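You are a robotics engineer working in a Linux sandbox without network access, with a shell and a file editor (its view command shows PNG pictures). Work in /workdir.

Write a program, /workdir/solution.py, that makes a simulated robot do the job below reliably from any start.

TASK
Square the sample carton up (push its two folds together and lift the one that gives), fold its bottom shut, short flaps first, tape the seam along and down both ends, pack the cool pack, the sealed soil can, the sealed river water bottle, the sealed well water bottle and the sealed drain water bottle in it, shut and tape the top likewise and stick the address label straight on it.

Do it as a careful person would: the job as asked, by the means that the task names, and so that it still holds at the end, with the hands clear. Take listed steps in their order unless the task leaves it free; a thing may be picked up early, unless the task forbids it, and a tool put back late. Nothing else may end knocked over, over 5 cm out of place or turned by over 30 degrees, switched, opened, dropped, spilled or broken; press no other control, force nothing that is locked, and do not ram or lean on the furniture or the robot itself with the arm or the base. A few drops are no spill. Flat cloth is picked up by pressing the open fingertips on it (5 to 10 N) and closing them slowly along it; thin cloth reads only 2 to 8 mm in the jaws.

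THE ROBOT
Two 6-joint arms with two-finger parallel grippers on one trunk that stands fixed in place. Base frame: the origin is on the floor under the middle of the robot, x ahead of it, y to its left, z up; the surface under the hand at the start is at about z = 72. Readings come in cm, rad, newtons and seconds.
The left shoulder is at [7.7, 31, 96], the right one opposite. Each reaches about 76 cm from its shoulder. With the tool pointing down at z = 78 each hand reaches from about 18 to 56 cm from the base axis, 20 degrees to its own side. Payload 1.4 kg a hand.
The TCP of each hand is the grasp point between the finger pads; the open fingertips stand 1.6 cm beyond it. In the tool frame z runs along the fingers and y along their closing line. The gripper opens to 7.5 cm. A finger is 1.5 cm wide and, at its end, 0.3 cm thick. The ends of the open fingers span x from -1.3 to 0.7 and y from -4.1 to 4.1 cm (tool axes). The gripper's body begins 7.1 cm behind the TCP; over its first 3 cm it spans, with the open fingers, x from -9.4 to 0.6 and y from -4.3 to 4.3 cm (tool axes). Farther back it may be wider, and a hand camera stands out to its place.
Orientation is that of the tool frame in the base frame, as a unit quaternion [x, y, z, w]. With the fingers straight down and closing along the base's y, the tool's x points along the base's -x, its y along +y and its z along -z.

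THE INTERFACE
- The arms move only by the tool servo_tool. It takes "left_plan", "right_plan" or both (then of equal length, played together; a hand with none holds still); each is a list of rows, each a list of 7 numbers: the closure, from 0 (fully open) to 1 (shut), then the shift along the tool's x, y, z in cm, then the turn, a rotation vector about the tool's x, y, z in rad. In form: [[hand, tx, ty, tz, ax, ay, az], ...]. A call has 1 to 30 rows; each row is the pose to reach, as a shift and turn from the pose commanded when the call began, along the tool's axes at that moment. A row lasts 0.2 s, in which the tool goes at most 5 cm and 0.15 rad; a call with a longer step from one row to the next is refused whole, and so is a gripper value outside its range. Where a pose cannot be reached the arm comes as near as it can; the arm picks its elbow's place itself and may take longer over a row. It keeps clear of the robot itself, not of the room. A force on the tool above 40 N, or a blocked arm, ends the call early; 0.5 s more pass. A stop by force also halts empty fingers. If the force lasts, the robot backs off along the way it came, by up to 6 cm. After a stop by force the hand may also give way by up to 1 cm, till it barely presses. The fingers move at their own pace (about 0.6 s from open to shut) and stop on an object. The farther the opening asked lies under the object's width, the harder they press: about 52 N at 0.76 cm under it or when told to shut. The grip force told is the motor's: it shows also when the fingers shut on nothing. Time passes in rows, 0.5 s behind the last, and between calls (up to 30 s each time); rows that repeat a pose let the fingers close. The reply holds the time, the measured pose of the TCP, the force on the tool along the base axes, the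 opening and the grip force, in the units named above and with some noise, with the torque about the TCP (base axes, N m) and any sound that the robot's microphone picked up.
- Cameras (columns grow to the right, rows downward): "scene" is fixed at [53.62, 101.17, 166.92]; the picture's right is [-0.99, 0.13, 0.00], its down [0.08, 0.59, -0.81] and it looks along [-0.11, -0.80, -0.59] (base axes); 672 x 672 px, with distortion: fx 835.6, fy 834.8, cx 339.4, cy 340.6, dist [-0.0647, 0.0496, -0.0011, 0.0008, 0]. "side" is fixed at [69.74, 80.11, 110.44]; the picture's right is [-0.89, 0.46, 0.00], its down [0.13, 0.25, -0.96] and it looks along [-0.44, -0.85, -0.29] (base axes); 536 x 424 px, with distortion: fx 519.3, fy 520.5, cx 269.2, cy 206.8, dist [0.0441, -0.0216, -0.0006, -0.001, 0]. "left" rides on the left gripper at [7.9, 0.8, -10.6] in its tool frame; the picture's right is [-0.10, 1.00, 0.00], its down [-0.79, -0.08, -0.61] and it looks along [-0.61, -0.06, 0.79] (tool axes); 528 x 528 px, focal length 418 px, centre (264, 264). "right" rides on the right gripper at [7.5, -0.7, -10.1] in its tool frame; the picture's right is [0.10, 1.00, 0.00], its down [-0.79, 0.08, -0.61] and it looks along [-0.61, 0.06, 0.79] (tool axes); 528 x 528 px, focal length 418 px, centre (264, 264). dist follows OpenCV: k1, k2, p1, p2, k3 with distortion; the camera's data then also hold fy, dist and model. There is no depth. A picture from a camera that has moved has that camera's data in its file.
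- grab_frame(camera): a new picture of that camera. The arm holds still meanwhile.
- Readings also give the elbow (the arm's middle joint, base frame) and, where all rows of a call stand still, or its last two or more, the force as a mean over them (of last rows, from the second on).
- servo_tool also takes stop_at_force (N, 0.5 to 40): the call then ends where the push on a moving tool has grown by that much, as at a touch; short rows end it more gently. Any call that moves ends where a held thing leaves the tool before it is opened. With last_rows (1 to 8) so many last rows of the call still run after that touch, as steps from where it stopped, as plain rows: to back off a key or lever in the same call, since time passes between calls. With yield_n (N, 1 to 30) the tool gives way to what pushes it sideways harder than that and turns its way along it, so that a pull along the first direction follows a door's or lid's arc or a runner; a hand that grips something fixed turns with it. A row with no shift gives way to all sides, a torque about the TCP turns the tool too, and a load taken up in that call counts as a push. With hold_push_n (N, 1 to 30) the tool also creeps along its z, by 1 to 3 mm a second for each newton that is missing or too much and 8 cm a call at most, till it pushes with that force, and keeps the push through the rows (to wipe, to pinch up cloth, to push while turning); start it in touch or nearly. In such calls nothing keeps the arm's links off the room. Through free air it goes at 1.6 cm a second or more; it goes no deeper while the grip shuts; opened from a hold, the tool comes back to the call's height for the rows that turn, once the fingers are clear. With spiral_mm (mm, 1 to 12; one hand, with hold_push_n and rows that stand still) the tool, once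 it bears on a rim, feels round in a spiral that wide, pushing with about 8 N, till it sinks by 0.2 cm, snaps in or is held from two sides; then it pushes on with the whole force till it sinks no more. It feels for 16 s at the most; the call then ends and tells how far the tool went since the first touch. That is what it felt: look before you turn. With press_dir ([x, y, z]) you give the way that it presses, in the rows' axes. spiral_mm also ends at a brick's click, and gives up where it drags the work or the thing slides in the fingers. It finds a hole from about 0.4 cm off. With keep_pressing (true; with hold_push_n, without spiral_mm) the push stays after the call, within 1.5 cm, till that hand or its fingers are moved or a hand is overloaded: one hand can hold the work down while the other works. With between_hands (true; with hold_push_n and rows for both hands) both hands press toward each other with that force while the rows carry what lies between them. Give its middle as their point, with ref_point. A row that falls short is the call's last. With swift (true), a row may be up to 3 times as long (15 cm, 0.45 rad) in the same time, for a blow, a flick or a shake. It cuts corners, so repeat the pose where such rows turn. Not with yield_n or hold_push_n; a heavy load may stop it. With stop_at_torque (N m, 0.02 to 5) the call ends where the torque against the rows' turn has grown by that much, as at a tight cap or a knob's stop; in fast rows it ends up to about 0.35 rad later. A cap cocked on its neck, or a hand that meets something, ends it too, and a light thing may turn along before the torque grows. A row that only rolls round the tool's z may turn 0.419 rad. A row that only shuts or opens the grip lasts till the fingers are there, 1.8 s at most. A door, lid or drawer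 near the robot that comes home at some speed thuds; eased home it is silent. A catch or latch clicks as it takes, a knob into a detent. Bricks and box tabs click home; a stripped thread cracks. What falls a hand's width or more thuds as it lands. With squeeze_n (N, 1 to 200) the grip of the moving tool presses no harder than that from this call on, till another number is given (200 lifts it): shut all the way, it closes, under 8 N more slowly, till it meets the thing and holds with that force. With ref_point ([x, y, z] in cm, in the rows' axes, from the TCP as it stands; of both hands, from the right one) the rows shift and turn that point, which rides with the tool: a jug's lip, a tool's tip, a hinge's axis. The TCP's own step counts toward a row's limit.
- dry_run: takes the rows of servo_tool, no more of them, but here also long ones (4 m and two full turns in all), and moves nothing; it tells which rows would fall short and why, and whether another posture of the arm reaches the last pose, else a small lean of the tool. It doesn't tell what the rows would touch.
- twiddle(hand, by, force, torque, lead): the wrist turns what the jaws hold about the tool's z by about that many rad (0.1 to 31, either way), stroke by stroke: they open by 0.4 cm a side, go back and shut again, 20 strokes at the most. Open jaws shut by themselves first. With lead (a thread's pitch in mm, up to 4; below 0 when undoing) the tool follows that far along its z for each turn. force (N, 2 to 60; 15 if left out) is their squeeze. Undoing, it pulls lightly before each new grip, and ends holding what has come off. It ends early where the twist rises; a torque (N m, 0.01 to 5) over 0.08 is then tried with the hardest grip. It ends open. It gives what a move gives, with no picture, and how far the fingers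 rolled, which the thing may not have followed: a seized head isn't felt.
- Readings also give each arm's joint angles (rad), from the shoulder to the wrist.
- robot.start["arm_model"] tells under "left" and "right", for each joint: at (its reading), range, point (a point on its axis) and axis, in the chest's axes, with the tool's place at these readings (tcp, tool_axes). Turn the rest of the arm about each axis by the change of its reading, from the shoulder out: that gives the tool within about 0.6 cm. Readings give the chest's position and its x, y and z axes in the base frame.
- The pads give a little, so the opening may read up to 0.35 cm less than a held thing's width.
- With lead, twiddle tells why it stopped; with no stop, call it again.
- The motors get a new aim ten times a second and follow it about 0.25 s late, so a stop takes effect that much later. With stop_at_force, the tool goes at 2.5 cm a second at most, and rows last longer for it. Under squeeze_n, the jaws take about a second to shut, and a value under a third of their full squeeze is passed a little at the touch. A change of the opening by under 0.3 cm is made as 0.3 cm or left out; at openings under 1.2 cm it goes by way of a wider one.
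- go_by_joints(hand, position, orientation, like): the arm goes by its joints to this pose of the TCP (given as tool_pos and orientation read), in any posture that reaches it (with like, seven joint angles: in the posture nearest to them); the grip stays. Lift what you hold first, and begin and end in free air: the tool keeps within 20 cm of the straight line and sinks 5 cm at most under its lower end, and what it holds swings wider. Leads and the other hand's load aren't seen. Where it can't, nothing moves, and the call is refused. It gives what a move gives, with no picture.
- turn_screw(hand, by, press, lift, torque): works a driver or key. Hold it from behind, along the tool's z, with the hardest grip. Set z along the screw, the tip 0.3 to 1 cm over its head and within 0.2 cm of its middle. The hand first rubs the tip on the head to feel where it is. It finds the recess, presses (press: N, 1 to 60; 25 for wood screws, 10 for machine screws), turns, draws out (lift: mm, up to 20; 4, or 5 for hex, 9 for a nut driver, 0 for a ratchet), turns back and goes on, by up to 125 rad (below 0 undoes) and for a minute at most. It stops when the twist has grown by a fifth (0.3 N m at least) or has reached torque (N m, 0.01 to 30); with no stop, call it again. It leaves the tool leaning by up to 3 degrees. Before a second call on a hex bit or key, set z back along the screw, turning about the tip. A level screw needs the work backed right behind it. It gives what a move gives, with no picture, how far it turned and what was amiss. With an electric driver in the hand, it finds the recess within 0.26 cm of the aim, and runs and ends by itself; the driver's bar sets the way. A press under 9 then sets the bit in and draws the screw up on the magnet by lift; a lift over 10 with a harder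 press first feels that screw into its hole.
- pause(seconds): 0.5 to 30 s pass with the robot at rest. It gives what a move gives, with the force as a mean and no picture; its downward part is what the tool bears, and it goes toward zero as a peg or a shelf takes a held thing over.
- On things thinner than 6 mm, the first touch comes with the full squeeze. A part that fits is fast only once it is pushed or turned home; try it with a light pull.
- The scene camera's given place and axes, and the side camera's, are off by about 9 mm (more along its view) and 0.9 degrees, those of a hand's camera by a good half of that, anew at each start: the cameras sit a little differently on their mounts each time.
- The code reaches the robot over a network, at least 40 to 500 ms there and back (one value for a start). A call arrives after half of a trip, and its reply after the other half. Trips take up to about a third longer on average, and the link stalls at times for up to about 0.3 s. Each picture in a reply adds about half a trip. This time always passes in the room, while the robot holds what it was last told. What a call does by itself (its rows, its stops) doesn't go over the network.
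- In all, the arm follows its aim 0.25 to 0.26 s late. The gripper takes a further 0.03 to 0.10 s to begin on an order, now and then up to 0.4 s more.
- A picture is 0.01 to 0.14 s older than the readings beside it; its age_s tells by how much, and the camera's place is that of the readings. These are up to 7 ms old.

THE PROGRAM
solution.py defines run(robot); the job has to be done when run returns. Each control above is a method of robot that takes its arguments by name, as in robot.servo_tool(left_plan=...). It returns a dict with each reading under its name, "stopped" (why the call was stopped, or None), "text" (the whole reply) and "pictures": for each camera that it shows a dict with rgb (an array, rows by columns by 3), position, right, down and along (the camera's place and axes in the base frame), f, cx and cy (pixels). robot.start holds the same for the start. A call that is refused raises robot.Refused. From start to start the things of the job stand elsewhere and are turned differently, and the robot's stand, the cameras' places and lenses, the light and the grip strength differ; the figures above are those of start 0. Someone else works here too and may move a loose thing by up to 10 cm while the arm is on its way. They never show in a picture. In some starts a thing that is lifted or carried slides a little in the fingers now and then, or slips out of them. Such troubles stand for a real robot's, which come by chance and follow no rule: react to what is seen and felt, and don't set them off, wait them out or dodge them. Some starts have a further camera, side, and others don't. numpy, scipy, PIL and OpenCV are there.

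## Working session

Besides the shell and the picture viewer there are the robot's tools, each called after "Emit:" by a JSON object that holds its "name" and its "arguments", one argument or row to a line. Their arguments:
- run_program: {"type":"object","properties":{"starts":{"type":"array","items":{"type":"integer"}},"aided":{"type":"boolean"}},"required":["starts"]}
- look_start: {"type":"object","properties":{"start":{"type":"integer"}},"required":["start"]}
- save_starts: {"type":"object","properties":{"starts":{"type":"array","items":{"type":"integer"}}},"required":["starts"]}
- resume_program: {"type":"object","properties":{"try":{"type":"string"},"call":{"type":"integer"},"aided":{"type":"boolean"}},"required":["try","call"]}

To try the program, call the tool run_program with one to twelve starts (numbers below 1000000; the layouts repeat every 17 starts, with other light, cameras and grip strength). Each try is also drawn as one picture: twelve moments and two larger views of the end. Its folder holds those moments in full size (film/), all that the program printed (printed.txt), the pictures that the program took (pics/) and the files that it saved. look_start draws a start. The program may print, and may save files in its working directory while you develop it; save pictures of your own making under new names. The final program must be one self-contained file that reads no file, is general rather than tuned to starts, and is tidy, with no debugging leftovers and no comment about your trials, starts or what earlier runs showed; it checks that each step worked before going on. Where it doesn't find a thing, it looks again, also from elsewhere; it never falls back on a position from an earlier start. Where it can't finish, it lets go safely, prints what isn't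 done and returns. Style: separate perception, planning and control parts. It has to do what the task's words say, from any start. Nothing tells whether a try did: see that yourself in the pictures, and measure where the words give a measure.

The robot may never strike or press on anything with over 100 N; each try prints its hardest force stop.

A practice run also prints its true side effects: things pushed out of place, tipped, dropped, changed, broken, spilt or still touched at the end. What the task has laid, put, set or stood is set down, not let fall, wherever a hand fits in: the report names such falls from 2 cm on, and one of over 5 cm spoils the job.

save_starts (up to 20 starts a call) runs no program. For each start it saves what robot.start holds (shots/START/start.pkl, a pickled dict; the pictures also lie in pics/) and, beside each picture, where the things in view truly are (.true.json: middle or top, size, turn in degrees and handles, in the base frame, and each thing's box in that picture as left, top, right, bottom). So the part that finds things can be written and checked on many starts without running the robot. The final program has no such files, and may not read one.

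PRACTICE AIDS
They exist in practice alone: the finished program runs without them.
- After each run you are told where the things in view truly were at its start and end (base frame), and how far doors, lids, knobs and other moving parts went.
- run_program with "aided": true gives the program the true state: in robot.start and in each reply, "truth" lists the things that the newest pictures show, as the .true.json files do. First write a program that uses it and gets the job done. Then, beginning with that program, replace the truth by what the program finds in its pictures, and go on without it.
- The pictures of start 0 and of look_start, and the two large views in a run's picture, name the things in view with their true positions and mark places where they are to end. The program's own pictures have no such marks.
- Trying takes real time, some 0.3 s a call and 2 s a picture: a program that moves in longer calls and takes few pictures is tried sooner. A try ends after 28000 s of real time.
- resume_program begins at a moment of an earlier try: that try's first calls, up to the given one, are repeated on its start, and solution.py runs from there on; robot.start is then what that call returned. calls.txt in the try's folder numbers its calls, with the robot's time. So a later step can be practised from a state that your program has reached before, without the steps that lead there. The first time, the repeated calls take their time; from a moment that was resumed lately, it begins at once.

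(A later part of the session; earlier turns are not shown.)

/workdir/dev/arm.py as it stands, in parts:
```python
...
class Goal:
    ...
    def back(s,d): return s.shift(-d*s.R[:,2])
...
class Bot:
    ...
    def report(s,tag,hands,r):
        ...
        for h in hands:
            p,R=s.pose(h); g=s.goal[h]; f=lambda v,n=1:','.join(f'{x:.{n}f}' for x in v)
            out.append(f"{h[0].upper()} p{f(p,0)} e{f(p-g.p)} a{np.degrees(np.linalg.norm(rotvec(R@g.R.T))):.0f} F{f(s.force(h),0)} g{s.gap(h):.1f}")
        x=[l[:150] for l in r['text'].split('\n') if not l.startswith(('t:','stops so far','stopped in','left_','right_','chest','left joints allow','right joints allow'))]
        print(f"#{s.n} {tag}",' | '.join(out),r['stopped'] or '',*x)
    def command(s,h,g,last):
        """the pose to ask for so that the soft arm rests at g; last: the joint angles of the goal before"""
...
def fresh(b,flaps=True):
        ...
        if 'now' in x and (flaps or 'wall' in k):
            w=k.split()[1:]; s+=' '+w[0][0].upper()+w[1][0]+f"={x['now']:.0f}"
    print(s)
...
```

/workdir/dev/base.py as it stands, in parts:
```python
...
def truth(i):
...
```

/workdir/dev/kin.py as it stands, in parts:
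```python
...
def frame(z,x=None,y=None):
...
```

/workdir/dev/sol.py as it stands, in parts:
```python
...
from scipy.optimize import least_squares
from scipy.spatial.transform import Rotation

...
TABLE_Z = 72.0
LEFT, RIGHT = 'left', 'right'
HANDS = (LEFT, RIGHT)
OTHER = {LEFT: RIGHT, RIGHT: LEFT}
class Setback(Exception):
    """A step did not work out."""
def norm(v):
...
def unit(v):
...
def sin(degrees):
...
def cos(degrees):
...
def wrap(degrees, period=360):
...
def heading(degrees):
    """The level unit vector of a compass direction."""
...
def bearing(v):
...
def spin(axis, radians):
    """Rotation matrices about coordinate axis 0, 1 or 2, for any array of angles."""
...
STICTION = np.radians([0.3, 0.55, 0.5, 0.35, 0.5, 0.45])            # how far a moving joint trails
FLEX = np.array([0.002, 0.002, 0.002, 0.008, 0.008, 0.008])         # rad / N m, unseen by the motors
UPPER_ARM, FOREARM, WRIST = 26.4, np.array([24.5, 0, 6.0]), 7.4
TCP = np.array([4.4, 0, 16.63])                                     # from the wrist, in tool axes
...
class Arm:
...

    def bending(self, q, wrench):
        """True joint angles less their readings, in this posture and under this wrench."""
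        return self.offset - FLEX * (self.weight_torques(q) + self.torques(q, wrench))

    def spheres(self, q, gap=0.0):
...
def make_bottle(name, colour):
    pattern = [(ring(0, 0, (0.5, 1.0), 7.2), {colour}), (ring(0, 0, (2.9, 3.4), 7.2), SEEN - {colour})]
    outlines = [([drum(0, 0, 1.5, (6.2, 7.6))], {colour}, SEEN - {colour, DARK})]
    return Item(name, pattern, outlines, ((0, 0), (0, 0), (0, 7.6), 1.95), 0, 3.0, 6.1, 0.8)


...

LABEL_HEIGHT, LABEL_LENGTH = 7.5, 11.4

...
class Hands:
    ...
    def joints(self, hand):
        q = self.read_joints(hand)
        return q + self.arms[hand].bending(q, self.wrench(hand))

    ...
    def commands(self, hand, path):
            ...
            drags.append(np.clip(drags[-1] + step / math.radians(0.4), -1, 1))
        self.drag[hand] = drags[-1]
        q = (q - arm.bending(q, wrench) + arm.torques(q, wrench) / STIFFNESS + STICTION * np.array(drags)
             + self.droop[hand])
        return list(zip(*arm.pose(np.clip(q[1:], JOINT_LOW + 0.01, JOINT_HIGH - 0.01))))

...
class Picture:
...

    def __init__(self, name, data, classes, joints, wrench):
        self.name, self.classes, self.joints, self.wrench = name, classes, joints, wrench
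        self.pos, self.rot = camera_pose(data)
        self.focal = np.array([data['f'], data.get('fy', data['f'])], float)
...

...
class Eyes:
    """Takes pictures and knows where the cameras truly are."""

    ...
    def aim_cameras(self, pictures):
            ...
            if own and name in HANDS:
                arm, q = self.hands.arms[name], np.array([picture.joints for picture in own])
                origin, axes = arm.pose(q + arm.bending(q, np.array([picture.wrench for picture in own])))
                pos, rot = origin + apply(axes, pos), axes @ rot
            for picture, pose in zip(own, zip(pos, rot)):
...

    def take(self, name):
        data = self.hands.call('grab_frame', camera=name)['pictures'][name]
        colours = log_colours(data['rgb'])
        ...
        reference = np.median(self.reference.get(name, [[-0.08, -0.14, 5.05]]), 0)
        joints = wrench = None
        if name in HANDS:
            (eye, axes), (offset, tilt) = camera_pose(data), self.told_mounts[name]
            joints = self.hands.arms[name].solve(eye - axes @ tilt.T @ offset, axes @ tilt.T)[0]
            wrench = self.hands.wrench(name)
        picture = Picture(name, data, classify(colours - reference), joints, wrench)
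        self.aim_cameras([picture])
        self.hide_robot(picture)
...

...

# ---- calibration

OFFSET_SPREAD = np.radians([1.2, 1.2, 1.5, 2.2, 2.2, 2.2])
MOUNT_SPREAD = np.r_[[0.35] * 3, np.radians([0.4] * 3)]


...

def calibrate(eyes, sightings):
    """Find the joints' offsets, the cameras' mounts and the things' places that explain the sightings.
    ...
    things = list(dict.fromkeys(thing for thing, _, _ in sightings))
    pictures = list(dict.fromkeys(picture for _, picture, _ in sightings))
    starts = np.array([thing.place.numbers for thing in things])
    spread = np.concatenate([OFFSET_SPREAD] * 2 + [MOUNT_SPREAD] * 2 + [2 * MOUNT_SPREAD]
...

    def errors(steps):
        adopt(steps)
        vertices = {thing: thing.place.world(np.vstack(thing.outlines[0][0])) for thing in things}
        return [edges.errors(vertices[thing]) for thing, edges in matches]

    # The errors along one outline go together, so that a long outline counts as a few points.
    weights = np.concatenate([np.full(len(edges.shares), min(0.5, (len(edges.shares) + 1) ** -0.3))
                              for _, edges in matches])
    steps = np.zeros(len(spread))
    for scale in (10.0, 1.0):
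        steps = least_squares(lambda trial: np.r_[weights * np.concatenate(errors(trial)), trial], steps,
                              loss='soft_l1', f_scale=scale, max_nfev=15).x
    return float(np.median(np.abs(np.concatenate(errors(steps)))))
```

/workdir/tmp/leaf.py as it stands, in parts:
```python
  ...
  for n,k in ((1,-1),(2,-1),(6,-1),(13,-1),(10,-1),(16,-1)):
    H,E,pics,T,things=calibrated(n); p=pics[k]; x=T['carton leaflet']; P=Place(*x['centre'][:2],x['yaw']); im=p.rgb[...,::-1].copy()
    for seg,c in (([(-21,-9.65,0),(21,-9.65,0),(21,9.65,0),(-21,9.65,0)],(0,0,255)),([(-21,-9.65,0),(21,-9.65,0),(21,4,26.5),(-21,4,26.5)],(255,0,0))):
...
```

View /workdir/tmp/z.png

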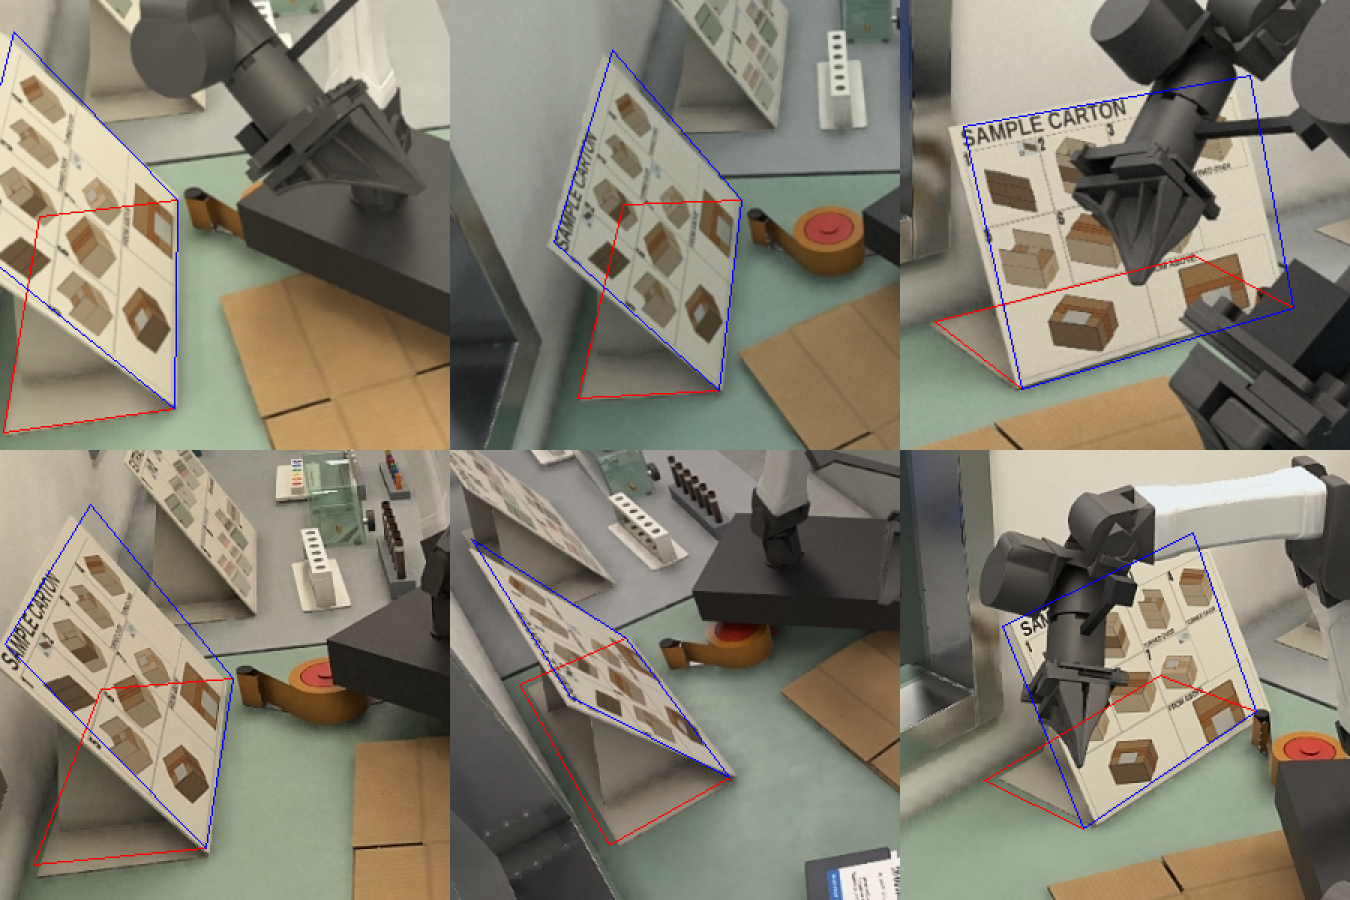

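```bash
cd /workdir; python3 - <<'EOF'
def sub(p,a,b):
    s=open(p).read(); assert a in s,(p,a); open(p,'w').write(s.replace(a,b))
sub('src/b_robot.py',"FLEX = np.array([0.002, 0.002, 0.002, 0.008, 0.008, 0.008])         # rad / N m, unseen by the motors\n",
"FLEX = np.array([1, 1, 1, 3, 3, 3]) / 1000                          # rad / N m, unseen by the motors\nPLAY = np.array([2.6, 2.6, 2.6, 2, 4.5, 4.5]) / 1000                # rad to either side, unseen too\n")
sub('src/b_robot.py','''    def bending(self, q, wrench):
        """True joint angles less their readings, in this posture and under this wrench."""
        return self.offset - FLEX * (self.weight_torques(q) + self.torques(q, wrench))
''','''    def bending(self, q, wrench, drag):
        """True joint angles less their readings, in this posture and under this wrench."""
        torques = self.weight_torques(q) + self.torques(q, wrench)
        return self.offset - FLEX * torques - PLAY * np.tanh(torques / 0.12 + drag * [3, 0, 0, 0, 0, 0])
''')
sub('src/c_control.py',"bending(q, self.wrench(hand))","bending(q, self.wrench(hand), self.drag[hand])")
sub('src/c_control.py',"""        self.drag[hand] = drags[-1]
        q = (q - arm.bending(q, wrench) + arm.torques(q, wrench) / STIFFNESS + STICTION * np.array(drags)
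             + self.droop[hand])
""","""        self.drag[hand], drags = drags[-1], np.array(drags)
        q += arm.torques(q, wrench) / STIFFNESS + STICTION * drags + self.droop[hand] - arm.bending(q, wrench, drags)
""")
P='src/d_perception.py'
sub(P,"""    def __init__(self, name, data, classes, joints, wrench):
        self.name, self.classes, self.joints, self.wrench = name, classes, joints, wrench
""","""    def __init__(self, name, data, classes, posture):
        self.name, self.classes = name, classes
        self.posture = posture                  # of a hand: joint readings, wrench and drag
""")
sub(P,"""                arm, q = self.hands.arms[name], np.array([picture.joints for picture in own])
                origin, axes = arm.pose(q + arm.bending(q, np.array([picture.wrench for picture in own])))
""","""                arm, (q, wrench, drag) = self.hands.arms[name], np.stack([picture.posture for picture in own], 1)
                origin, axes = arm.pose(q + arm.bending(q, wrench, drag))
""")
sub(P,"        joints = wrench = None\n","        posture = None\n")
sub(P,"""            wrench = self.hands.wrench(name)
        picture = Picture(name, data, classify(colours - reference), joints, wrench)
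""","""            posture = np.array([joints, self.hands.wrench(name), self.hands.drag[name]])
        picture = Picture(name, data, classify(colours - reference), posture)
""")
sub(P,'''OFFSET_SPREAD = np.radians([1.2, 1.2, 1.5, 2.2, 2.2, 2.2])
MOUNT_SPREAD = np.r_[[0.35] * 3, np.radians([0.4] * 3)]
''','''OFFSET_SPREAD = np.radians([1.0, 1.0, 1.3, 2.4, 2.2, 2.4])
MOUNT_SPREAD = np.r_[[0.45] * 3, np.radians([0.35] * 3)]
FINGER_ENDS = np.array([[0.35, -3.9, 1.6], [0.35, 3.9, 1.6]])       # open, as the hand's camera sees them


def finger_ends(pictures):
    """The pixels of the open fingers' ends, which alone stay put in all pictures of a hand."""
    still = np.all([among(picture.classes, DULL | {HIDDEN}) for picture in pictures], 0).astype(np.uint8)
    _, labels = cv2.connectedComponents(cv2.morphologyEx(still, cv2.MORPH_OPEN, np.ones((3, 3))))
    ends = []
    for columns in (slice(60, 250), slice(280, 470)):
        y, x = np.nonzero(labels[150:300, columns] == labels[-20, labels.shape[1] // 2])
        ends.append([columns.start + x[y < y.min() + 4].mean(), 150 + y.min()] if len(y) else [np.nan] * 2)
    return np.array(ends)
''')
sub(P,'''    def errors(steps):
        adopt(steps)
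        vertices = {thing: thing.place.world(np.vstack(thing.outlines[0][0])) for thing in things}
        return [edges.errors(vertices[thing]) for thing, edges in matches]

    # The errors along one outline go together, so that a long outline counts as a few points.
    weights = np.concatenate([np.full(len(edges.shares), min(0.5, (len(edges.shares) + 1) ** -0.3))
                              for _, edges in matches])
    steps = np.zeros(len(spread))
    for scale in (10.0, 1.0):
        steps = least_squares(lambda trial: np.r_[weights * np.concatenate(errors(trial)), trial], steps,
                              loss='soft_l1', f_scale=scale, max_nfev=15).x
    return float(np.median(np.abs(np.concatenate(errors(steps)))))
''','''    def errors(steps):
        adopt(steps)
        vertices = {thing: thing.place.world(np.vstack(thing.outlines[0][0])) for thing in things}
        parts = [edges.errors(vertices[thing]) for thing, edges in matches]
        for hand, (picture, pixels) in fingers.items():
            pos, rot = eyes.mount(hand)
            seen = (FINGER_ENDS - pos) @ rot
            parts.append(np.nan_to_num(seen[:, :2] / seen[:, 2:] * picture.focal + picture.centre - pixels).ravel())
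        return parts

    # The errors along one outline go together, so a long outline counts as a few points. An outline
    # that stays far off, as when its thing was moved meanwhile, loses its weight.
    steps = np.zeros(len(spread))
    for tolerance in (60, 12, 4, 2.5):
        weights = np.concatenate([np.full(len(part), (len(part) + 1) ** -0.3 / (1 + (part / tolerance) ** 2).mean())
                                  for part in errors(steps) if len(part)])
        steps = least_squares(lambda trial: np.r_[weights * np.concatenate(errors(trial)), trial], steps,
                              max_nfev=3).x
    return float(np.median(np.abs(np.concatenate(errors(steps)))))
''')
sub(P,'''def calibrate(eyes, sightings):''','''def calibrate(eyes, pictures, sightings):''')
sub(P,'''    pictures = list(dict.fromkeys(picture for _, picture, _ in sightings))
''','''    own = {hand: [picture for picture in pictures if picture.name == hand] for hand in HANDS}
    fingers = {hand: (own[hand][0], finger_ends(own[hand])) for hand in HANDS}
''')
sub(P,'''# ---- calibration
''','''def find_table(survey):
    """The rectangle of the table top, with u pointing away from the robot."""
    green = cv2.morphologyEx((survey.votes(0.0, {TABLE}) > 0.3).astype(np.uint8), cv2.MORPH_OPEN, np.ones((5, 5)))
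    count, labels = cv2.connectedComponents(green)
    near = norm(survey.points) < 65
    if count < 2 or not labels[near].any():
        raise Setback('no table in sight')
    top = survey.points[labels == 1 + np.bincount(labels[near])[1:].argmax()]
    centre, sizes, angle = cv2.minAreaRect(top.astype(np.float32))
    return Table(Place(*centre, wrap(angle + (90 if sizes[0] > sizes[1] else 0), 180)), np.sort(sizes) / 2)


# ---- calibration
''')
T='src/b_things.py'
sub(T,"drum(0, 0, 1.5, (6.2, 7.6))","drum(0, 0, 1.53, (6.15, 7.6))")
sub(T,'''LABEL_HEIGHT, LABEL_LENGTH''','''class Table:
    """The table top. A wall stands behind it, and other furniture may stand at its sides."""

    def __init__(self, place, half):
        self.place, self.half = place, half

    def inset(self, points):
        """How far points lie within the top's edges."""
        return (self.half - np.abs(self.place.local(points)[..., :2])).min(-1)

    def surroundings(self):
        depth, width = self.half
        return [Solid.on(self.place, (depth + 3, depth + 60), (-200, 200), (-70, 150))] + [
            Solid.on(self.place, (8 - depth, depth + 3), (side * (width + 9), side * (width + 90)), (-70, 14))
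            for side in (-1, 1)]


class Leaflet(Thing):
    """The instruction card; it faces along -v and leans back."""

    WIDTH, FOOT, HEIGHT, LEAN = 21.0, 9.65, 26.5, 30

    def __init__(self):
        def face(us, height):
            v = height * sin(self.LEAN) / cos(self.LEAN) - self.FOOT
            return patch(us, (v, v), height, 4.0)

        across = -self.WIDTH, self.WIDTH
        pattern = [(face((-19, 19), height), {PALE, CARD, PLAIN}) for height in (2.0, 10.0, 20.0)] + [
            (patch((-19, 19), (-11.5, -11.5), 0.0, 4.0), {TABLE}),
            (np.vstack([patch((u, u), (-10, 2), 0.0, 3.0) for u in (-23, 23)]), {TABLE})]
        pieces = [np.vstack([face(across, height)[[0, -1]] for height in (0, self.HEIGHT)]),
                  cuboid(across, (-self.FOOT, self.FOOT), (0.2,))]
        super().__init__('leaflet', pattern, [(pieces, {PALE, PLAIN}, {TABLE})],
                         [(across, (-self.FOOT, self.FOOT), (0, 0.4), 0), (across, (2, 7), (0, 19), 0)], 360)

    def solids(self, place=None):
        place, slope = place or self.place, self.HEIGHT / cos(self.LEAN) / 2
        rot = place.rot @ spin(0, math.radians(-self.LEAN))
        face = Solid(place.at(0, -self.FOOT) + rot @ [0, 0.3, slope], [self.WIDTH, 0.3, slope], rot)
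        return super().solids(place) + [face]


LABEL_HEIGHT, LABEL_LENGTH''')
EOF
cat > src/e_planning.py <<'EOF'
# =====================================================================================================
# Planning
# =====================================================================================================

RANDOM = np.random.default_rng(1)
SPREAD_TIP = FROM_TIP > 2.4                                         # spheres that must never touch the work
TAPER = np.clip(FROM_TIP / 10, 0.3, 1)[SPREAD_TIP]                  # near the tips less room will do
JOINT_SWEEP = np.array([45, 45, 38, 24, 18, 10.0])                  # cm that the hand goes for one rad


class World:
    """Everything on the table, as last seen."""

    def __init__(self):
        self.table = None
        self.leaflet, self.feeder, self.gun, self.carton = Leaflet(), make_feeder(), make_gun(), make_flat_carton()
        self.bottles = [make_bottle(f'{water} water bottle', colour)
                        for water, colour in (('river', BLUE), ('well', GREEN), ('drain', RED))]
        self.items = [make_cool_pack(), make_can()] + self.bottles

    def things(self):
        return [self.leaflet, self.feeder, self.gun, self.carton] + self.items

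    def solids(self, *without):
        """All obstacles but these things. Until the leaflet is found, all space at its height is one."""
        if self.leaflet.place is None:
            return [Solid([60, 0, TABLE_Z], [200, 200, Leaflet.HEIGHT + 1])]
        return self.table.surroundings() + [solid for thing in self.things() if thing.place is not None
                                            and thing not in without for solid in thing.solids()]


def room_left(arm, q, gap, solids, work=(), other=None, held=None):
    """How much room (cm) an arm has in these postures.

    The fingertips may touch the table and the `work`, but not the `solids`. `other` holds the other
    arm's spheres, `held` those of a load in the tool frame.
    """
    spheres = arm.spheres(q, gap)
    outer, radii = spheres[..., SPREAD_TIP, :], RADII[SPREAD_TIP]
    room = [trunk_clearance(spheres) - 1.5, clearance(spheres, RADII, solids),
            ((outer[..., 2] - radii - TABLE_Z) / TAPER).min(-1)]
    room += [((solid.distance(outer) - radii) / TAPER).min(-1) for solid in work]
    if other is not None:
        room.append(separation(spheres, RADII, *other))
    if held is not None and len(held):
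        pos, rot = arm.pose(q)
        load = pos[..., None, :] + held[:, :3] @ np.swapaxes(rot, -1, -2)
        links = slice(len(HAND) + 4, None)
        room += [clearance(load, held[:, 3], [*solids, *work, *TRUNK, *SHOULDERS]),
                 (load[..., 2] - held[:, 3] - TABLE_Z).min(-1),
                 separation(load, held[:, 3], spheres[..., links, :], RADII[links])]
        if other is not None:
            room.append(separation(load, held[:, 3], *other))
    return np.min(room, 0)


def ease(arm, pos, rot, gap, solids, **conditions):
    """Like room_left, for poses of the tool; nearness to the joints' limits counts as lack of room."""
    q, leeway = arm.solve(pos, rot)
    room, open_to = np.array(20 * leeway), leeway > 0
    if open_to.any():
        room[open_to] = np.minimum(room[open_to], room_left(arm, q[open_to], gap, solids, **conditions))
    return room


def plan_route(arm, start, goal, room, wanted=3.0):
    """Postures from start to goal between which `room` (a function of postures) stays ample."""
    ends = np.array([start, goal])
    end_room = np.minimum(room(ends), wanted) - 0.4

    def slack(q):
        away = (np.abs(q[..., None, :] - ends) * JOINT_SWEEP).max(-1)
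        outward = arm.chain(q)[0][..., 4, :] - arm.base
        radial = (outward * heading(np.degrees(arm.sign * q[..., 0]))).sum(-1)
        return np.minimum(room(q) - np.minimum(wanted, (end_room + 0.1 * away).min(-1)), radial - 6)

    def free(a, b):
        line = np.linspace(a, b, 3 + int(norm((b - a) * JOINT_SWEEP) / 1.5))
        return slack(line[::6]).min() > 0 and slack(line).min() > 0

    if free(start, goal):
        return [start, goal]
    nodes = [ends]
    for pos, rot in zip(*arm.pose(ends)):
        shifts = grid((0, 4, 9, 16), (0, 4, 9, 16))[1:] @ [Z, -rot[:, 2]]
        q, leeway = arm.solve(pos + shifts, rot)
        nodes.append(q[leeway > 0.02])
    for spread in (0.15, 0.3, 0.6):
        nodes.append(start + RANDOM.uniform(-0.2, 1.2, (90, 1)) * (goal - start) + RANDOM.normal(0, spread, (90, 6))
                     - spread * np.array([0, 0.8, 0.3, 0, 0, 0]))
    nodes = np.vstack(nodes)
    nodes = nodes[((slack(nodes) > 0) & (arm.leeway(nodes) > 0.05)) | (np.arange(len(nodes)) < 2)]
    cost, checked = norm((nodes[:, None] - nodes) * JOINT_SWEEP) + 6, set()
    cost[0, 1] = cost[1, 0] = np.inf
    for _ in range(700):
        before = dijkstra(cost, indices=1, return_predecessors=True)[1]
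        if before[0] < 0:
            break
        route = [0]
        while route[-1] != 1:
            route.append(before[route[-1]])
        for a, b in zip(route, route[1:]):
            if (a, b) not in checked and not free(nodes[a], nodes[b]):
                cost[a, b] = cost[b, a] = np.inf
                break
            checked.add((a, b))
        else:
            return list(nodes[route])
    if wanted > 1.6:
        return plan_route(arm, start, goal, room, wanted / 2)
    raise Setback('no free way for the arm')


# ---- views

def in_sight(eyes, points, solids):
    """Whether no solid stands between each eye (n, 3) and each point (m, 3)."""
    shares = np.linspace(0.05, 0.9, 18)[:, None]
    lines = eyes[:, None, None] + shares * (points[:, None] - eyes[:, None, None])
    return clearance(lines, 0.0, [*solids, *TRUNK, *SHOULDERS]) > 0.6


def image_points(arm, mount, q, points):
    """Where points (m, 3) fall in a hand's camera: x / z, y / z and z, for each posture."""
    pos, rot = arm.pose(q)
    seen = (points - (pos + rot @ mount[0])[:, None]) @ (rot @ mount[1])
    return np.concatenate([seen[..., :2] / np.maximum(seen[..., 2:], 1), seen[..., 2:]], -1)


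def sample_views(arm, mount, points, distances, solids, other, count=3000, lowest=35):
    """Free postures whose camera looks at one of the points, and which of the points each one sees."""
    rise = np.degrees(np.arcsin(RANDOM.uniform(sin(lowest), 1, count)))
    axes = aim(RANDOM.uniform(0, 360, count), rise, RANDOM.uniform(0, 360, count))
    eye = RANDOM.choice(points, count) - RANDOM.uniform(*distances, (count, 1)) * axes[..., 2]
    rot = axes @ spin(0, -0.22) @ mount[1].T
    pos = eye - rot @ mount[0]
    free = ease(arm, pos, rot, FULL_GAP, solids, other=other) > 3.5
    q = arm.solve(pos[free], rot[free])[0]
    x, y, depth = np.moveaxis(image_points(arm, mount, q, points), -1, 0)
    framed = (depth > 10) & (np.abs(x) < 0.54) & (y > -0.54) & (y < np.where(np.abs(x) < 0.17, 0.2, -0.15))
    return q, framed, eye[free]


def calibration_views(arm, mount, landmarks, solids, other, count):
    """Postures whose views of the landmarks tell the most about the joints' offsets."""
    q, seen, eyes = sample_views(arm, mount, landmarks, (22, 48), solids, other)
    seen &= in_sight(eyes, landmarks, solids)
    base = image_points(arm, mount, q, landmarks)
    changes = [image_points(arm, mount, q + step, landmarks) for step in np.diag(OFFSET_SPREAD)]
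    changes += [image_points(arm, mount, q, landmarks + shift) for shift in (X, Y)]
    slopes = (np.stack(changes, -1) - base[..., None])[:, :, :2] * (300 * seen[..., None, None])
    news, known, chosen = np.einsum('nmia,nmib->nab', slopes, slopes), np.eye(8), []
    for _ in range(min(count, len(q))):
        best = np.trace(np.linalg.inv(known + news)[:, :6, :6] * np.outer(*[OFFSET_SPREAD * JOINT_SWEEP] * 2),
                        axis1=1, axis2=2).argmin()
        chosen.append(q[best])
        known, news[best] = known + news[best], 0
    return sorted(chosen, key=lambda posture: posture[5])


EOF
sed -i 's/^from scipy.spatial.transform import Rotation/from scipy.sparse.csgraph import dijkstra\nfrom scipy.spatial.transform import Rotation/' src/a_geometry.py
cat > src/j_job.py <<'EOF'
# =====================================================================================================
# The job
# =====================================================================================================

PARKED = np.array([-0.6, 0.0, 1.35, 1.1, 1.57, 0.0])
OVERVIEWS = {LEFT: [((35, 42, 124), (45, 42)), ((42, 25, 124), (58, 18)), ((36, 14, 124), (38, -2))],
             RIGHT: [((20, -60, 117), (12, -54)), ((38, -38, 124), (45, -40)), ((34, -18, 122), (32, -18))]}


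class Worker:
    """The robot with its senses and its map of the table: travelling, looking and finding."""

    def __init__(self, robot):
        self.hands = Hands(robot)
        self.eyes = Eyes(self.hands)
        self.world = World()
        self.arms = self.hands.arms

    # ---- travelling

    def travel(self, hand, goal, gap=None, without=()):
        """Take a hand round all obstacles to a target or a posture."""
        hands, arm = self.hands, self.arms[hand]
        if isinstance(goal, Target):
            gap = goal.gap
            goal, leeway = arm.solve(goal.pos, goal.rot)
            if leeway < 0:
                raise Setback('a pose is out of reach')
        now = hands.targets[hand]
        gap = now.gap if gap is None else gap
        solids, other, widest = self.world.solids(*without), hands.spheres(OTHER[hand]), max(gap, hands.gap(hand))
        route = plan_route(arm, arm.solve(now.pos, now.rot)[0], goal,
                           lambda q: room_left(arm, q, widest, solids, other=other, held=hands.loads[hand].spheres))
        hands.follow(hand, route, gap, 0.6 if hands.loads[hand].weight else 1.0)

    def park(self, *hands):
        for hand in hands:
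            self.travel(hand, PARKED)

    # ---- looking

    def overview(self, hand, eye, spot):
        """The easiest posture that puts a hand's camera at `eye`, looking at a spot on the table."""
        arm, (offset, tilt) = self.arms[hand], self.eyes.mount(hand)
        line = np.array([*spot, TABLE_Z]) - eye
        rot = aim(bearing(line), np.degrees(np.arcsin(-unit(line)[2])), np.arange(0, 360, 10)) @ spin(0, -0.1) @ tilt.T
        pos = eye - rot @ offset
        q = arm.solve(pos, rot)[0]
        return q[(np.minimum(ease(arm, pos, rot, FULL_GAP, []), 4) - 0.3 * np.abs(q[:, 5])).argmax()]

    def look_at(self, hand, points, distances=(25, 38), without=(), unlike=()):
        """A picture from a viewpoint that shows as many of the points as may be, away from earlier ones."""
        arm, points = self.arms[hand], np.atleast_2d(points)
        q, seen, eyes = sample_views(arm, self.eyes.mount(hand), points.mean(0, keepdims=True), distances,
                                     self.world.solids(), self.hands.spheres(OTHER[hand]), 1500)
        if not len(q):
            return None
        x, y, _ = np.moveaxis(image_points(arm, self.eyes.mount(hand), q, points), -1, 0)
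        seen = (np.abs(x) < 0.6) & (y > -0.6) & (y < np.where(np.abs(x) < 0.2, 0.3, -0.1))
        seen &= in_sight(eyes, points, self.world.solids(*without))
        score = (4 * seen.mean(1) + unit(eyes - points.mean(0))[:, 2]
                 - norm((q - self.hands.joints(hand)) * JOINT_SWEEP) / 80)
        for picture in unlike:
            score -= np.maximum(0, 1 - norm(eyes - picture.pos) / 20)
        self.travel(hand, q[score.argmax()], FULL_GAP)
        return self.eyes.take(hand)

    # ---- the first survey

    def survey(self):
        """Calibrate arms and cameras, and map the table."""
        world, pictures = self.world, []
        for views in zip(OVERVIEWS[LEFT], OVERVIEWS[RIGHT]):
            for hand, view in zip(HANDS, views):
                self.hands.follow(hand, [self.hands.joints(hand), self.overview(hand, *view)], FULL_GAP)
                pictures.append(self.eyes.take(hand))
        pictures.append(self.eyes.take('scene'))
        singles = [Survey([picture], (40, 0), 65) for picture in pictures]
        for bottle in world.bottles:
            bottle.place = consensus(bottle, singles)
        world.carton.place = Survey(pictures, (35, -5), 65).search(world.carton, np.arange(-195, -14, 6))[0]
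        landmarks = [thing for thing in (world.carton, *world.bottles) if thing.place is not None]
        sightings = self.sight_all(landmarks, pictures)
        calibrate(self.eyes, pictures, sightings)
        self.map_table(pictures)
        spots = np.vstack([world.carton.place.world(cuboid(FLAT_ENDS, (-FLAT_SIDE, FLAT_SIDE), (2,)))]
                          + [bottle.place.at(0, 0, 8.5) for bottle in world.bottles if bottle.place is not None])
        for hand in HANDS:
            self.park(OTHER[hand])
            for posture in calibration_views(self.arms[hand], self.eyes.mount(hand), spots, world.solids(),
                                             self.hands.spheres(OTHER[hand]), 6):
                self.travel(hand, posture)
                pictures.append(self.eyes.take(hand))
                sightings += self.sight_all(landmarks, pictures[-1:])
        self.park(RIGHT)
        pictures.append(self.eyes.take('scene'))
        self.residual = calibrate(self.eyes, pictures, sightings + self.sight_all(landmarks, pictures[-1:]))
        for hand in HANDS:
            self.hands.adopt(hand)
        self.map_table(pictures)
        self.pictures = pictures

    @staticmethod
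    def sight_all(things, pictures):
        sightings = [(thing, picture, sight(thing, picture)) for thing in things for picture in pictures]
        return [sighting for sighting in sightings if sighting[2] is not None]

    def map_table(self, pictures):
        world, survey = self.world, Survey(pictures, (35, -5), 90)
        world.table = find_table(survey)
        facing = world.table.place.yaw - 90
        cells = np.dstack([survey.points, np.full(survey.points.shape[:2], TABLE_Z)])
        allowed = world.table.inset(cells) > 0
        turns = {world.leaflet: facing + np.arange(-12, 13, 4), world.carton: facing + np.arange(-90, 90, 5)}
        self.scores = {}
        for thing in [world.leaflet, world.carton, world.feeder, world.gun, *world.bottles, *world.items[:2]]:
            place, score = survey.search(thing, turns.get(thing), allowed)
            thing.place, quality = measure(thing, place, pictures)
            self.scores[thing.name] = score, quality
            for solid in thing.solids():
                allowed &= solid.distance(cells) > 0


EOF
cat > dev/stub.py <<'EOF'
import sys; sys.path.insert(0,'/workdir/dev')
def run(robot):
    import devrun; devrun.run(robot)
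EOF
cat > dev/devrun.py <<'EOF'
"""dev harness: logging, checkpoints, truth. dev/todo.py: RESUME=(try,call) or None; main(job)"""
import sys,os,glob,pickle,shutil,traceback,time
import sol
from sol import *
np.set_printoptions(precision=1,suppress=True,linewidth=200)
class S: n=0; truth={}; last={}; job=None; free=[]
short=lambda n:n.replace('sample ','').replace('sealed ','').replace('red ','').replace('carton leaflet','leaflet')
def note(r):
    if 'truth' in r: S.last={short(x['name']):x for x in r['truth']}; S.truth.update(S.last)
f=lambda v,n=1:','.join(f'{x:.{n}f}' for x in v)
def where():
    fr=[x for x in traceback.extract_stack() if x.filename.endswith(('sol.py','todo.py')) and x.name not in ('call','send','play','move','follow','grip','take','relax','settle','travel','main','<lambda>')]
    return f'{fr[-1].name}:{fr[-1].lineno}' if fr else 'todo'
_call,_send=Hands.call,Hands.send
def call(s,name,**k):
    S.n+=1; r=_call(s,name,**k); note(r); S.reply=r
    if name=='grab_frame': print(f'#{S.n} pic',k['camera'],where())
    return r
def send(s,rows,opt):
    err=''
    try: _send(s,rows,opt)
    except Stopped as e: err='STOP '+str(e)[:90]; raise
    finally:
        out=[]
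        for h,(_,_,g) in rows[-1].items():
            p=s.pose(h); out.append(f"{h[0].upper()} {f(g.point(),0)} e{f(p.point()-g.point())} a{np.degrees(norm(to_rotvec(p.rot@g.rot.T))):.0f} g{s.gap(h):.1f}"+(f' F{f(g.wrench[:3],0)}' if g.wrench.any() else ''))
            if not g.wrench.any() and not s.loads[h].weight and not err: S.free.append((h,s.arms[h].solve(*s.command[h])[0],s.read_joints(h),s.drag[h].copy(),where()))
        x=[l[:110] for l in S.reply['text'].split('\n') if not l.startswith(('t:','stops so far','stopped in','left_','right_','chest','left joints allow','right joints allow'))]
        print(f'#{S.n}',where(),' | '.join(out),err,*x)
Hands.call,Hands.send=call,send
def checkpoint(tag=''):
    os.makedirs('state',exist_ok=True); h=S.job.hands; r,h.robot=h.robot,None; h.reading={k:v for k,v in h.reading.items() if k!='pictures'}
    pickle.dump((S.job.__dict__,S.truth,S.last),open(f'state/{S.n}.pkl','wb')); h.robot=r; print(f'== checkpoint {S.n} {tag} t={h.reading["t"]:.0f}')
def snap(cam='scene'): S.job.hands.call('grab_frame',camera=cam)
def say(*a): print(*a); print(*a,file=S.out)
def off(thing):
    x=S.truth.get(thing.name)
    if x is None or thing.place is None: return np.full(3,np.nan)
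    d=thing.place.numbers-[*x['centre'][:2],x['yaw']]; return np.r_[d[:2],wrap(d[2],thing.period) if thing.period else 0]
def flaps():
    c=S.truth['carton']; s=f"   T {c['centre']} yaw {c['yaw']:.0f} tilt {c['tilt']}{'' if 'carton' in S.last else ' (old)'} |"
    for k,x in sorted(S.last.items()):
        if 'now' in x and k.startswith('carton'): w=k.split()[1:]; s+=' '+w[0][0].upper()+w[1][0]+f"={x['now']:.0f}"
    print(s)
def run(robot):
    for n in ('todo','sol'): shutil.copy(f'/workdir/dev/{n}.py',f'{n}_copy.py')
    S.out=sys.stdout; sys.stdout=open('log.txt','w',buffering=1)
    import todo
    try:
        cls=getattr(sol,'Job',Worker)
        if robot.start.get('t',1)>0.01:
            tr,n=todo.RESUME; d,S.truth,S.last=pickle.load(open(glob.glob(f'/workdir/runs/{tr}*/state/{n}.pkl')[0],'rb'))
            S.job=cls.__new__(cls); S.job.__dict__.update(d); S.job.hands.robot=robot; S.n=n
        else: S.job=cls(robot); note(robot.start)
        todo.main(S.job)
    except Exception:
        say('ABORT',''.join(traceback.format_exception(*sys.exc_info())[-3:])[-600:])
        try: snap()
        except Exception: pass
    finally:
        checkpoint('end'); pickle.dump(S.free,open('free.pkl','wb')); sys.stdout=S.out
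EOF
cat > dev/todo.py <<'EOF'
from devrun import *
RESUME=None
def main(j):
    j.survey()
    say('res %.2f'%j.residual,'table',j.world.table.place.numbers,j.world.table.half)
    for t in j.world.things(): print(t.name,off(t),np.round(j.scores[t.name],2))
EOF
dev/build; cd tmp; rm -f ds*.pkl; cat > t1.py <<'EOF'
from off import *
import devrun
for n in map(int,sys.argv[1:]):
    H,E,pics,T=replay(n); j=Worker.__new__(Worker); j.hands,j.eyes,j.world,j.arms=H,E,World(),H.arms; w=j.world; devrun.S.truth={devrun.short(k):v for k,v in T.items()}
    import sol; sol.finger_ends=lambda p: np.full((2,2),np.nan)
    t0=time.time(); P=[p for p in pics if p.tag=='survey']; singles=[Survey([p],(40,0),65) for p in P]
    for b in w.bottles: b.place=consensus(b,singles)
    w.carton.place=Survey(P,(35,-5),65).search(w.carton,np.arange(-195,-14,6))[0]
    r=calibrate(E,P,j.sight_all([w.carton]+[b for b in w.bottles if b.place],P)); t1=time.time(); j.map_table(P); t2=time.time()
    print(n,'%.1f t%.0f,%.0f'%(r,t1-t0,t2-t1),w.table.place.numbers.round(),w.table.half.round(),' '.join(f'{t.name[:4]}:{norm(devrun.off(t)[:2]):.1f}/{devrun.off(t)[2]:.0f}({j.scores[t.name][0]*10:.0f},{j.scores[t.name][1]*10:.0f})' for t in w.things()))
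    if n==0:
        spots=np.vstack([w.carton.place.world(cuboid(FLAT_ENDS,(-FLAT_SIDE,FLAT_SIDE),(2,)))]+[b.place.at(0,0,8.5) for b in w.bottles])
        for h in HANDS:
            t0=time.time(); A=H.arms[h]; oth=(H.arms[OTHER[h]].spheres(PARKED),RADII); V=calibration_views(A,E.mount(h),spots,w.solids(),oth,6); t1=time.time()
            print(t1-t0,[len(plan_route(A,a,b,lambda q: room_left(A,q,7.5,w.solids(),other=oth))) for a,b in zip([PARKED]+V,V+[PARKED])],time.time()-t1)
EOF
(python3 t1.py 0 1 2 3 4 5 6 7 > a.txt 2>&1 & python3 t1.py 8 9 10 11 12 13 14 15 16 > b.txt 2>&1; wait); cat a.txt b.txt
```

```text
#1 pic left todo
#2 pic right todo
#3 pic left todo
#4 pic right todo
#5 pic left todo
#6 pic right todo
#7 pic left todo
#8 pic left todo
#9 pic left todo
#10 pic left todo
#11 pic left todo
#12 pic left todo
#13 pic left todo
#14 pic right todo
#15 pic right todo
#16 pic right todo
#17 pic right todo
#18 pic right todo
#19 pic right todo
#20 pic right todo
#21 pic scene todo
0 0.6 t6,3 [ 40. -27. -45.] [33. 48.] leaf:1.5/-3(8,4) addr:1.3/-0(7,8) tape:1.8/1(10,6) cart:1.5/-0(8,9) cool:1.3/-1(8,7) soil:1.2/0(10,6) rive:1.0/0(10,12) well:1.1/0(9,10) drai:1.1/0(10,13)
0.06274962425231934 [2, 2, 2, 2, 2, 2, 2] 0.043305158615112305
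0.11820793151855469 [2, 2, 2, 2, 2, 2, 2] 0.04233050346374512
#22 pic left todo
#23 pic right todo
#24 pic left todo
#25 pic right todo
#26 pic left todo
#27 pic right todo
#28 pic left todo
#29 pic left todo
#30 pic left todo
#31 pic left todo
#32 pic left todo
#33 pic left todo
#34 pic left todo
#35 pic right todo
#36 pic right todo
#37 pic right todo
#38 pic right todo
#39 pic right todo
#40 pic right todo
#41 pic right todo
#42 pic scene todo
1 0.5 t6,2 [ 39. -22. -44.] [32. 47.] leaf:0.8/-1(8,8) addr:0.3/0(7,9) tape:1.0/1(7,7) cart:0.6/1(7,11) cool:0.5/2(9,9) soil:0.6/0(10,9) rive:0.2/0(10,12) well:0.2/0(9,10) drai:0.3/0(10,9)
#43 pic left todo
#44 pic right todo
#45 pic left todo
#46 pic right todo
#47 pic left todo
#48 pic right todo
#49 pic left todo
#50 pic left todo
#51 pic left todo
#52 pic left todo
#53 pic left todo
#54 pic left todo
#55 pic left todo
#56 pic right todo
#57 pic right todo
#58 pic right todo
#59 pic right todo
#60 pic right todo
#61 pic right todo
#62 pic right todo
#63 pic scene todo
2 0.6 t3,2 [ 58. -16. -44.] [32. 33.] leaf:16.3/1(5,4) addr:0.5/1(7,10) tape:99.9/-83(1,0) cart:0.3/0(10,11) cool:0.3/1(9,10) soil:0.3/0(9,6) rive:0.4/0(10,13) well:0.3/0(10,11) drai:0.4/0(10,10)
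#64 pic left todo
#65 pic right todo
#66 pic left todo
#67 pic right todo
#68 pic left todo
#69 pic right todo
#70 pic left todo
#71 pic left todo
#72 pic left todo
#73 pic left todo
#74 pic left todo
#75 pic left todo
#76 pic left todo
#77 pic right todo
#78 pic right todo
#79 pic right todo
#80 pic right todo
#81 pic right todo
#82 pic right todo
#83 pic right todo
#84 pic scene todo
3 0.5 t3,2 [ 38. -23. -46.] [32. 47.] leaf:0.6/-0(8,10) addr:0.5/-1(7,9) tape:0.9/1(7,6) cart:0.5/-0(6,12) cool:1.0/-0(8,11) soil:0.8/0(10,7) rive:0.5/0(10,10) well:0.6/0(9,10) drai:0.5/0(10,14)
#85 pic left todo
#86 pic right todo
#87 pic left todo
#88 pic right todo
#89 pic left todo
#90 pic right todo
#91 pic left todo
#92 pic left todo
#93 pic left todo
#94 pic left todo
#95 pic left todo
#96 pic left todo
#97 pic left todo
#98 pic right todo
#99 pic right todo
#100 pic right todo
#101 pic right todo
#102 pic right todo
#103 pic right todo
#104 pic right todo
#105 pic scene todo
4 0.5 t2,2 [ 38. -28. -45.] [32. 56.] leaf:0.8/1(7,10) addr:1.6/1(6,10) tape:0.5/2(8,7) cart:1.2/1(8,9) cool:1.7/1(9,14) soil:1.4/0(10,7) rive:1.3/0(10,13) well:1.6/0(9,10) drai:1.7/0(10,14)
#106 pic left todo
#107 pic right todo
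#108 pic left todo
#109 pic right todo
#110 pic left todo
#111 pic right todo
#112 pic left todo
#113 pic left todo
#114 pic left todo
#115 pic left todo
#116 pic left todo
#117 pic left todo
#118 pic left todo
#119 pic right todo
#120 pic right todo
#121 pic right todo
#122 pic right todo
#123 pic right todo
#124 pic right todo
#125 pic right todo
#126 pic scene todo
5 0.5 t2,2 [ 34. -28. -45.] [32. 55.] leaf:2.3/0(8,7) addr:1.7/1(8,10) tape:2.2/-4(5,6) cart:1.6/1(7,9) cool:1.3/0(9,11) soil:1.5/0(10,10) rive:1.6/0(10,12) well:1.5/0(10,11) drai:1.3/0(10,12)
#127 pic left todo
#128 pic right todo
#129 pic left todo
#130 pic right todo
#131 pic left todo
#132 pic right todo
#133 pic left todo
#134 pic left todo
#135 pic left todo
#136 pic left todo
#137 pic left todo
#138 pic left todo
#139 pic left todo
#140 pic right todo
#141 pic right todo
#142 pic right todo
#143 pic right todo
#144 pic right todo
#145 pic right todo
#146 pic right todo
#147 pic scene todo
6 0.5 t3,2 [ 56. -18. -44.] [33. 47.] leaf:1.0/1(8,9) addr:0.7/1(7,10) tape:1.3/-1(7,7) cart:0.8/1(10,12) cool:0.7/1(9,12) soil:0.6/0(10,5) rive:0.6/0(10,15) well:0.7/0(10,8) drai:0.6/0(10,10)
#148 pic left todo
#149 pic right todo
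#150 pic left todo
#151 pic right todo
#152 pic left todo
#153 pic right todo
#154 pic left todo
#155 pic left todo
#156 pic left todo
#157 pic left todo
#158 pic left todo
#159 pic left todo
#160 pic left todo
#161 pic right todo
#162 pic right todo
#163 pic right todo
#164 pic right todo
#165 pic right todo
#166 pic right todo
#167 pic right todo
#168 pic scene todo
7 0.5 t6,2 [53.  8.  0.] [32. 55.] leaf:nan/nan(9,9) addr:0.2/0(8,10) tape:0.6/1(8,7) cart:0.0/-0(10,10) cool:0.5/0(9,14) soil:0.1/0(9,8) rive:0.2/0(10,13) well:0.1/0(10,10) drai:0.2/0(10,10)
#1 pic left todo
#2 pic right todo
#3 pic left todo
#4 pic right todo
#5 pic left todo
#6 pic right todo
#7 pic left todo
#8 pic left todo
#9 pic left todo
#10 pic left todo
#11 pic left todo
#12 pic left todo
#13 pic left todo
#14 pic right todo
#15 pic right todo
#16 pic right todo
#17 pic right todo
#18 pic right todo
#19 pic right todo
#20 pic right todo
#21 pic scene todo
8 0.6 t6,3 [ 42. -25. -44.] [32. 47.] leaf:0.7/-0(8,6) addr:1.4/2(8,9) tape:0.5/2(8,6) cart:1.0/1(8,10) cool:1.7/1(9,10) soil:1.8/0(7,5) rive:1.8/0(10,8) well:1.1/0(10,11) drai:1.7/0(10,11)
#22 pic left todo
#23 pic right todo
#24 pic left todo
#25 pic right todo
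#26 pic left todo
#27 pic right todo
#28 pic left todo
#29 pic left todo
#30 pic left todo
#31 pic left todo
#32 pic left todo
#33 pic left todo
#34 pic left todo
#35 pic right todo
#36 pic right todo
#37 pic right todo
#38 pic right todo
#39 pic right todo
#40 pic right todo
#41 pic right todo
#42 pic scene todo
9 0.5 t6,2 [57.  2. -1.] [32. 55.] leaf:nan/nan(9,9) addr:0.8/-1(8,10) tape:0.8/0(7,7) cart:1.0/-0(10,12) cool:0.4/-1(8,7) soil:0.4/0(9,7) rive:0.7/0(10,10) well:0.8/0(10,11) drai:0.6/0(10,10)
#43 pic left todo
#44 pic right todo
#45 pic left todo
#46 pic right todo
#47 pic left todo
#48 pic right todo
#49 pic left todo
#50 pic left todo
#51 pic left todo
#52 pic left todo
#53 pic left todo
#54 pic left todo
#55 pic left todo
#56 pic right todo
#57 pic right todo
#58 pic right todo
#59 pic right todo
#60 pic right todo
#61 pic right todo
#62 pic right todo
#63 pic scene todo
10 0.5 t4,2 [ 43. -18. -45.] [32. 55.] leaf:0.5/0(8,7) addr:0.6/-0(8,9) tape:0.4/-0(5,6) cart:0.6/0(9,10) cool:0.3/0(8,15) soil:0.7/0(9,7) rive:0.6/0(10,10) well:0.6/0(10,10) drai:0.6/0(10,10)
#64 pic left todo
#65 pic right todo
#66 pic left todo
#67 pic right todo
#68 pic left todo
#69 pic right todo
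#70 pic left todo
#71 pic left todo
#72 pic left todo
#73 pic left todo
#74 pic left todo
#75 pic left todo
#76 pic left todo
#77 pic right todo
#78 pic right todo
#79 pic right todo
#80 pic right todo
#81 pic right todo
#82 pic right todo
#83 pic right todo
#84 pic scene todo
11 0.5 t3,2 [ 27. -32. -45.] [33. 56.] leaf:1.8/-1(8,8) addr:1.1/-0(8,10) tape:2.1/1(9,6) cart:1.2/-0(7,10) cool:0.8/-0(9,11) soil:1.0/0(9,7) rive:1.1/0(10,15) well:1.1/0(10,11) drai:1.2/0(10,13)
#85 pic left todo
#86 pic right todo
#87 pic left todo
#88 pic right todo
#89 pic left todo
#90 pic right todo
#91 pic left todo
#92 pic left todo
#93 pic left todo
#94 pic left todo
#95 pic left todo
#96 pic left todo
#97 pic left todo
#98 pic right todo
#99 pic right todo
#100 pic right todo
#101 pic right todo
#102 pic right todo
#103 pic right todo
#104 pic right todo
#105 pic scene todo
12 0.6 t2,2 [ 48. -13. -46.] [32. 47.] leaf:2.8/-2(8,6) addr:1.8/-1(8,9) tape:1.4/-2(4,6) cart:1.7/-1(9,11) cool:1.6/-1(9,14) soil:1.7/0(9,7) rive:1.7/0(10,10) well:1.3/0(10,10) drai:1.8/0(10,10)
#106 pic left todo
#107 pic right todo
#108 pic left todo
#109 pic right todo
#110 pic left todo
#111 pic right todo
#112 pic left todo
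#113 pic left todo
#114 pic left todo
#115 pic left todo
#116 pic left todo
#117 pic left todo
#118 pic left todo
#119 pic right todo
#120 pic right todo
#121 pic right todo
#122 pic right todo
#123 pic right todo
#124 pic right todo
#125 pic right todo
#126 pic scene todo
13 0.6 t2,2 [ 43. -22. -45.] [31. 47.] leaf:1.1/0(8,6) addr:1.4/1(8,8) tape:2.0/1(5,5) cart:1.4/0(8,9) cool:1.1/1(8,7) soil:1.6/0(8,6) rive:1.2/0(10,17) well:1.2/0(10,10) drai:1.3/0(10,12)
#127 pic left todo
#128 pic right todo
#129 pic left todo
#130 pic right todo
#131 pic left todo
#132 pic right todo
#133 pic left todo
#134 pic left todo
#135 pic left todo
#136 pic left todo
#137 pic left todo
#138 pic left todo
#139 pic left todo
#140 pic right todo
#141 pic right todo
#142 pic right todo
#143 pic right todo
#144 pic right todo
#145 pic right todo
#146 pic right todo
#147 pic scene todo
14 0.5 t2,3 [ 45. -29. -45.] [33. 56.] leaf:1.6/0(8,7) addr:0.9/-0(7,10) tape:0.9/2(8,5) cart:0.8/-0(10,10) cool:1.0/-1(8,13) soil:0.7/0(10,5) rive:0.7/0(10,12) well:0.5/0(10,10) drai:0.5/0(10,10)
#148 pic left todo
#149 pic right todo
#150 pic left todo
#151 pic right todo
#152 pic left todo
#153 pic right todo
#154 pic left todo
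#155 pic left todo
#156 pic left todo
#157 pic left todo
#158 pic left todo
#159 pic left todo
#160 pic left todo
#161 pic right todo
#162 pic right todo
#163 pic right todo
#164 pic right todo
#165 pic right todo
#166 pic right todo
#167 pic right todo
#168 pic scene todo
15 0.5 t6,2 [ 56. -22.   1.] [32. 55.] leaf:nan/nan(9,8) addr:1.9/1(8,11) tape:0.9/1(9,7) cart:1.6/1(10,10) cool:2.0/1(9,10) soil:2.1/0(9,9) rive:1.9/0(10,11) well:1.7/0(10,10) drai:2.1/0(10,10)
#169 pic left todo
#170 pic right todo
#171 pic left todo
#172 pic right todo
#173 pic left todo
#174 pic right todo
#175 pic left todo
#176 pic left todo
#177 pic left todo
#178 pic left todo
#179 pic left todo
#180 pic left todo
#181 pic left todo
#182 pic right todo
#183 pic right todo
#184 pic right todo
#185 pic right todo
#186 pic right todo
#187 pic right todo
#188 pic right todo
#189 pic scene todo
16 0.5 t1,2 [ 41. -33. -44.] [33. 48.] leaf:1.4/-1(7,8) addr:0.4/-0(7,8) tape:1.6/1(7,5) cart:0.4/-1(7,10) cool:0.2/-0(8,11) soil:0.3/0(9,7) rive:0.3/0(10,10) well:0.3/0(10,10) drai:0.4/0(10,10)
```

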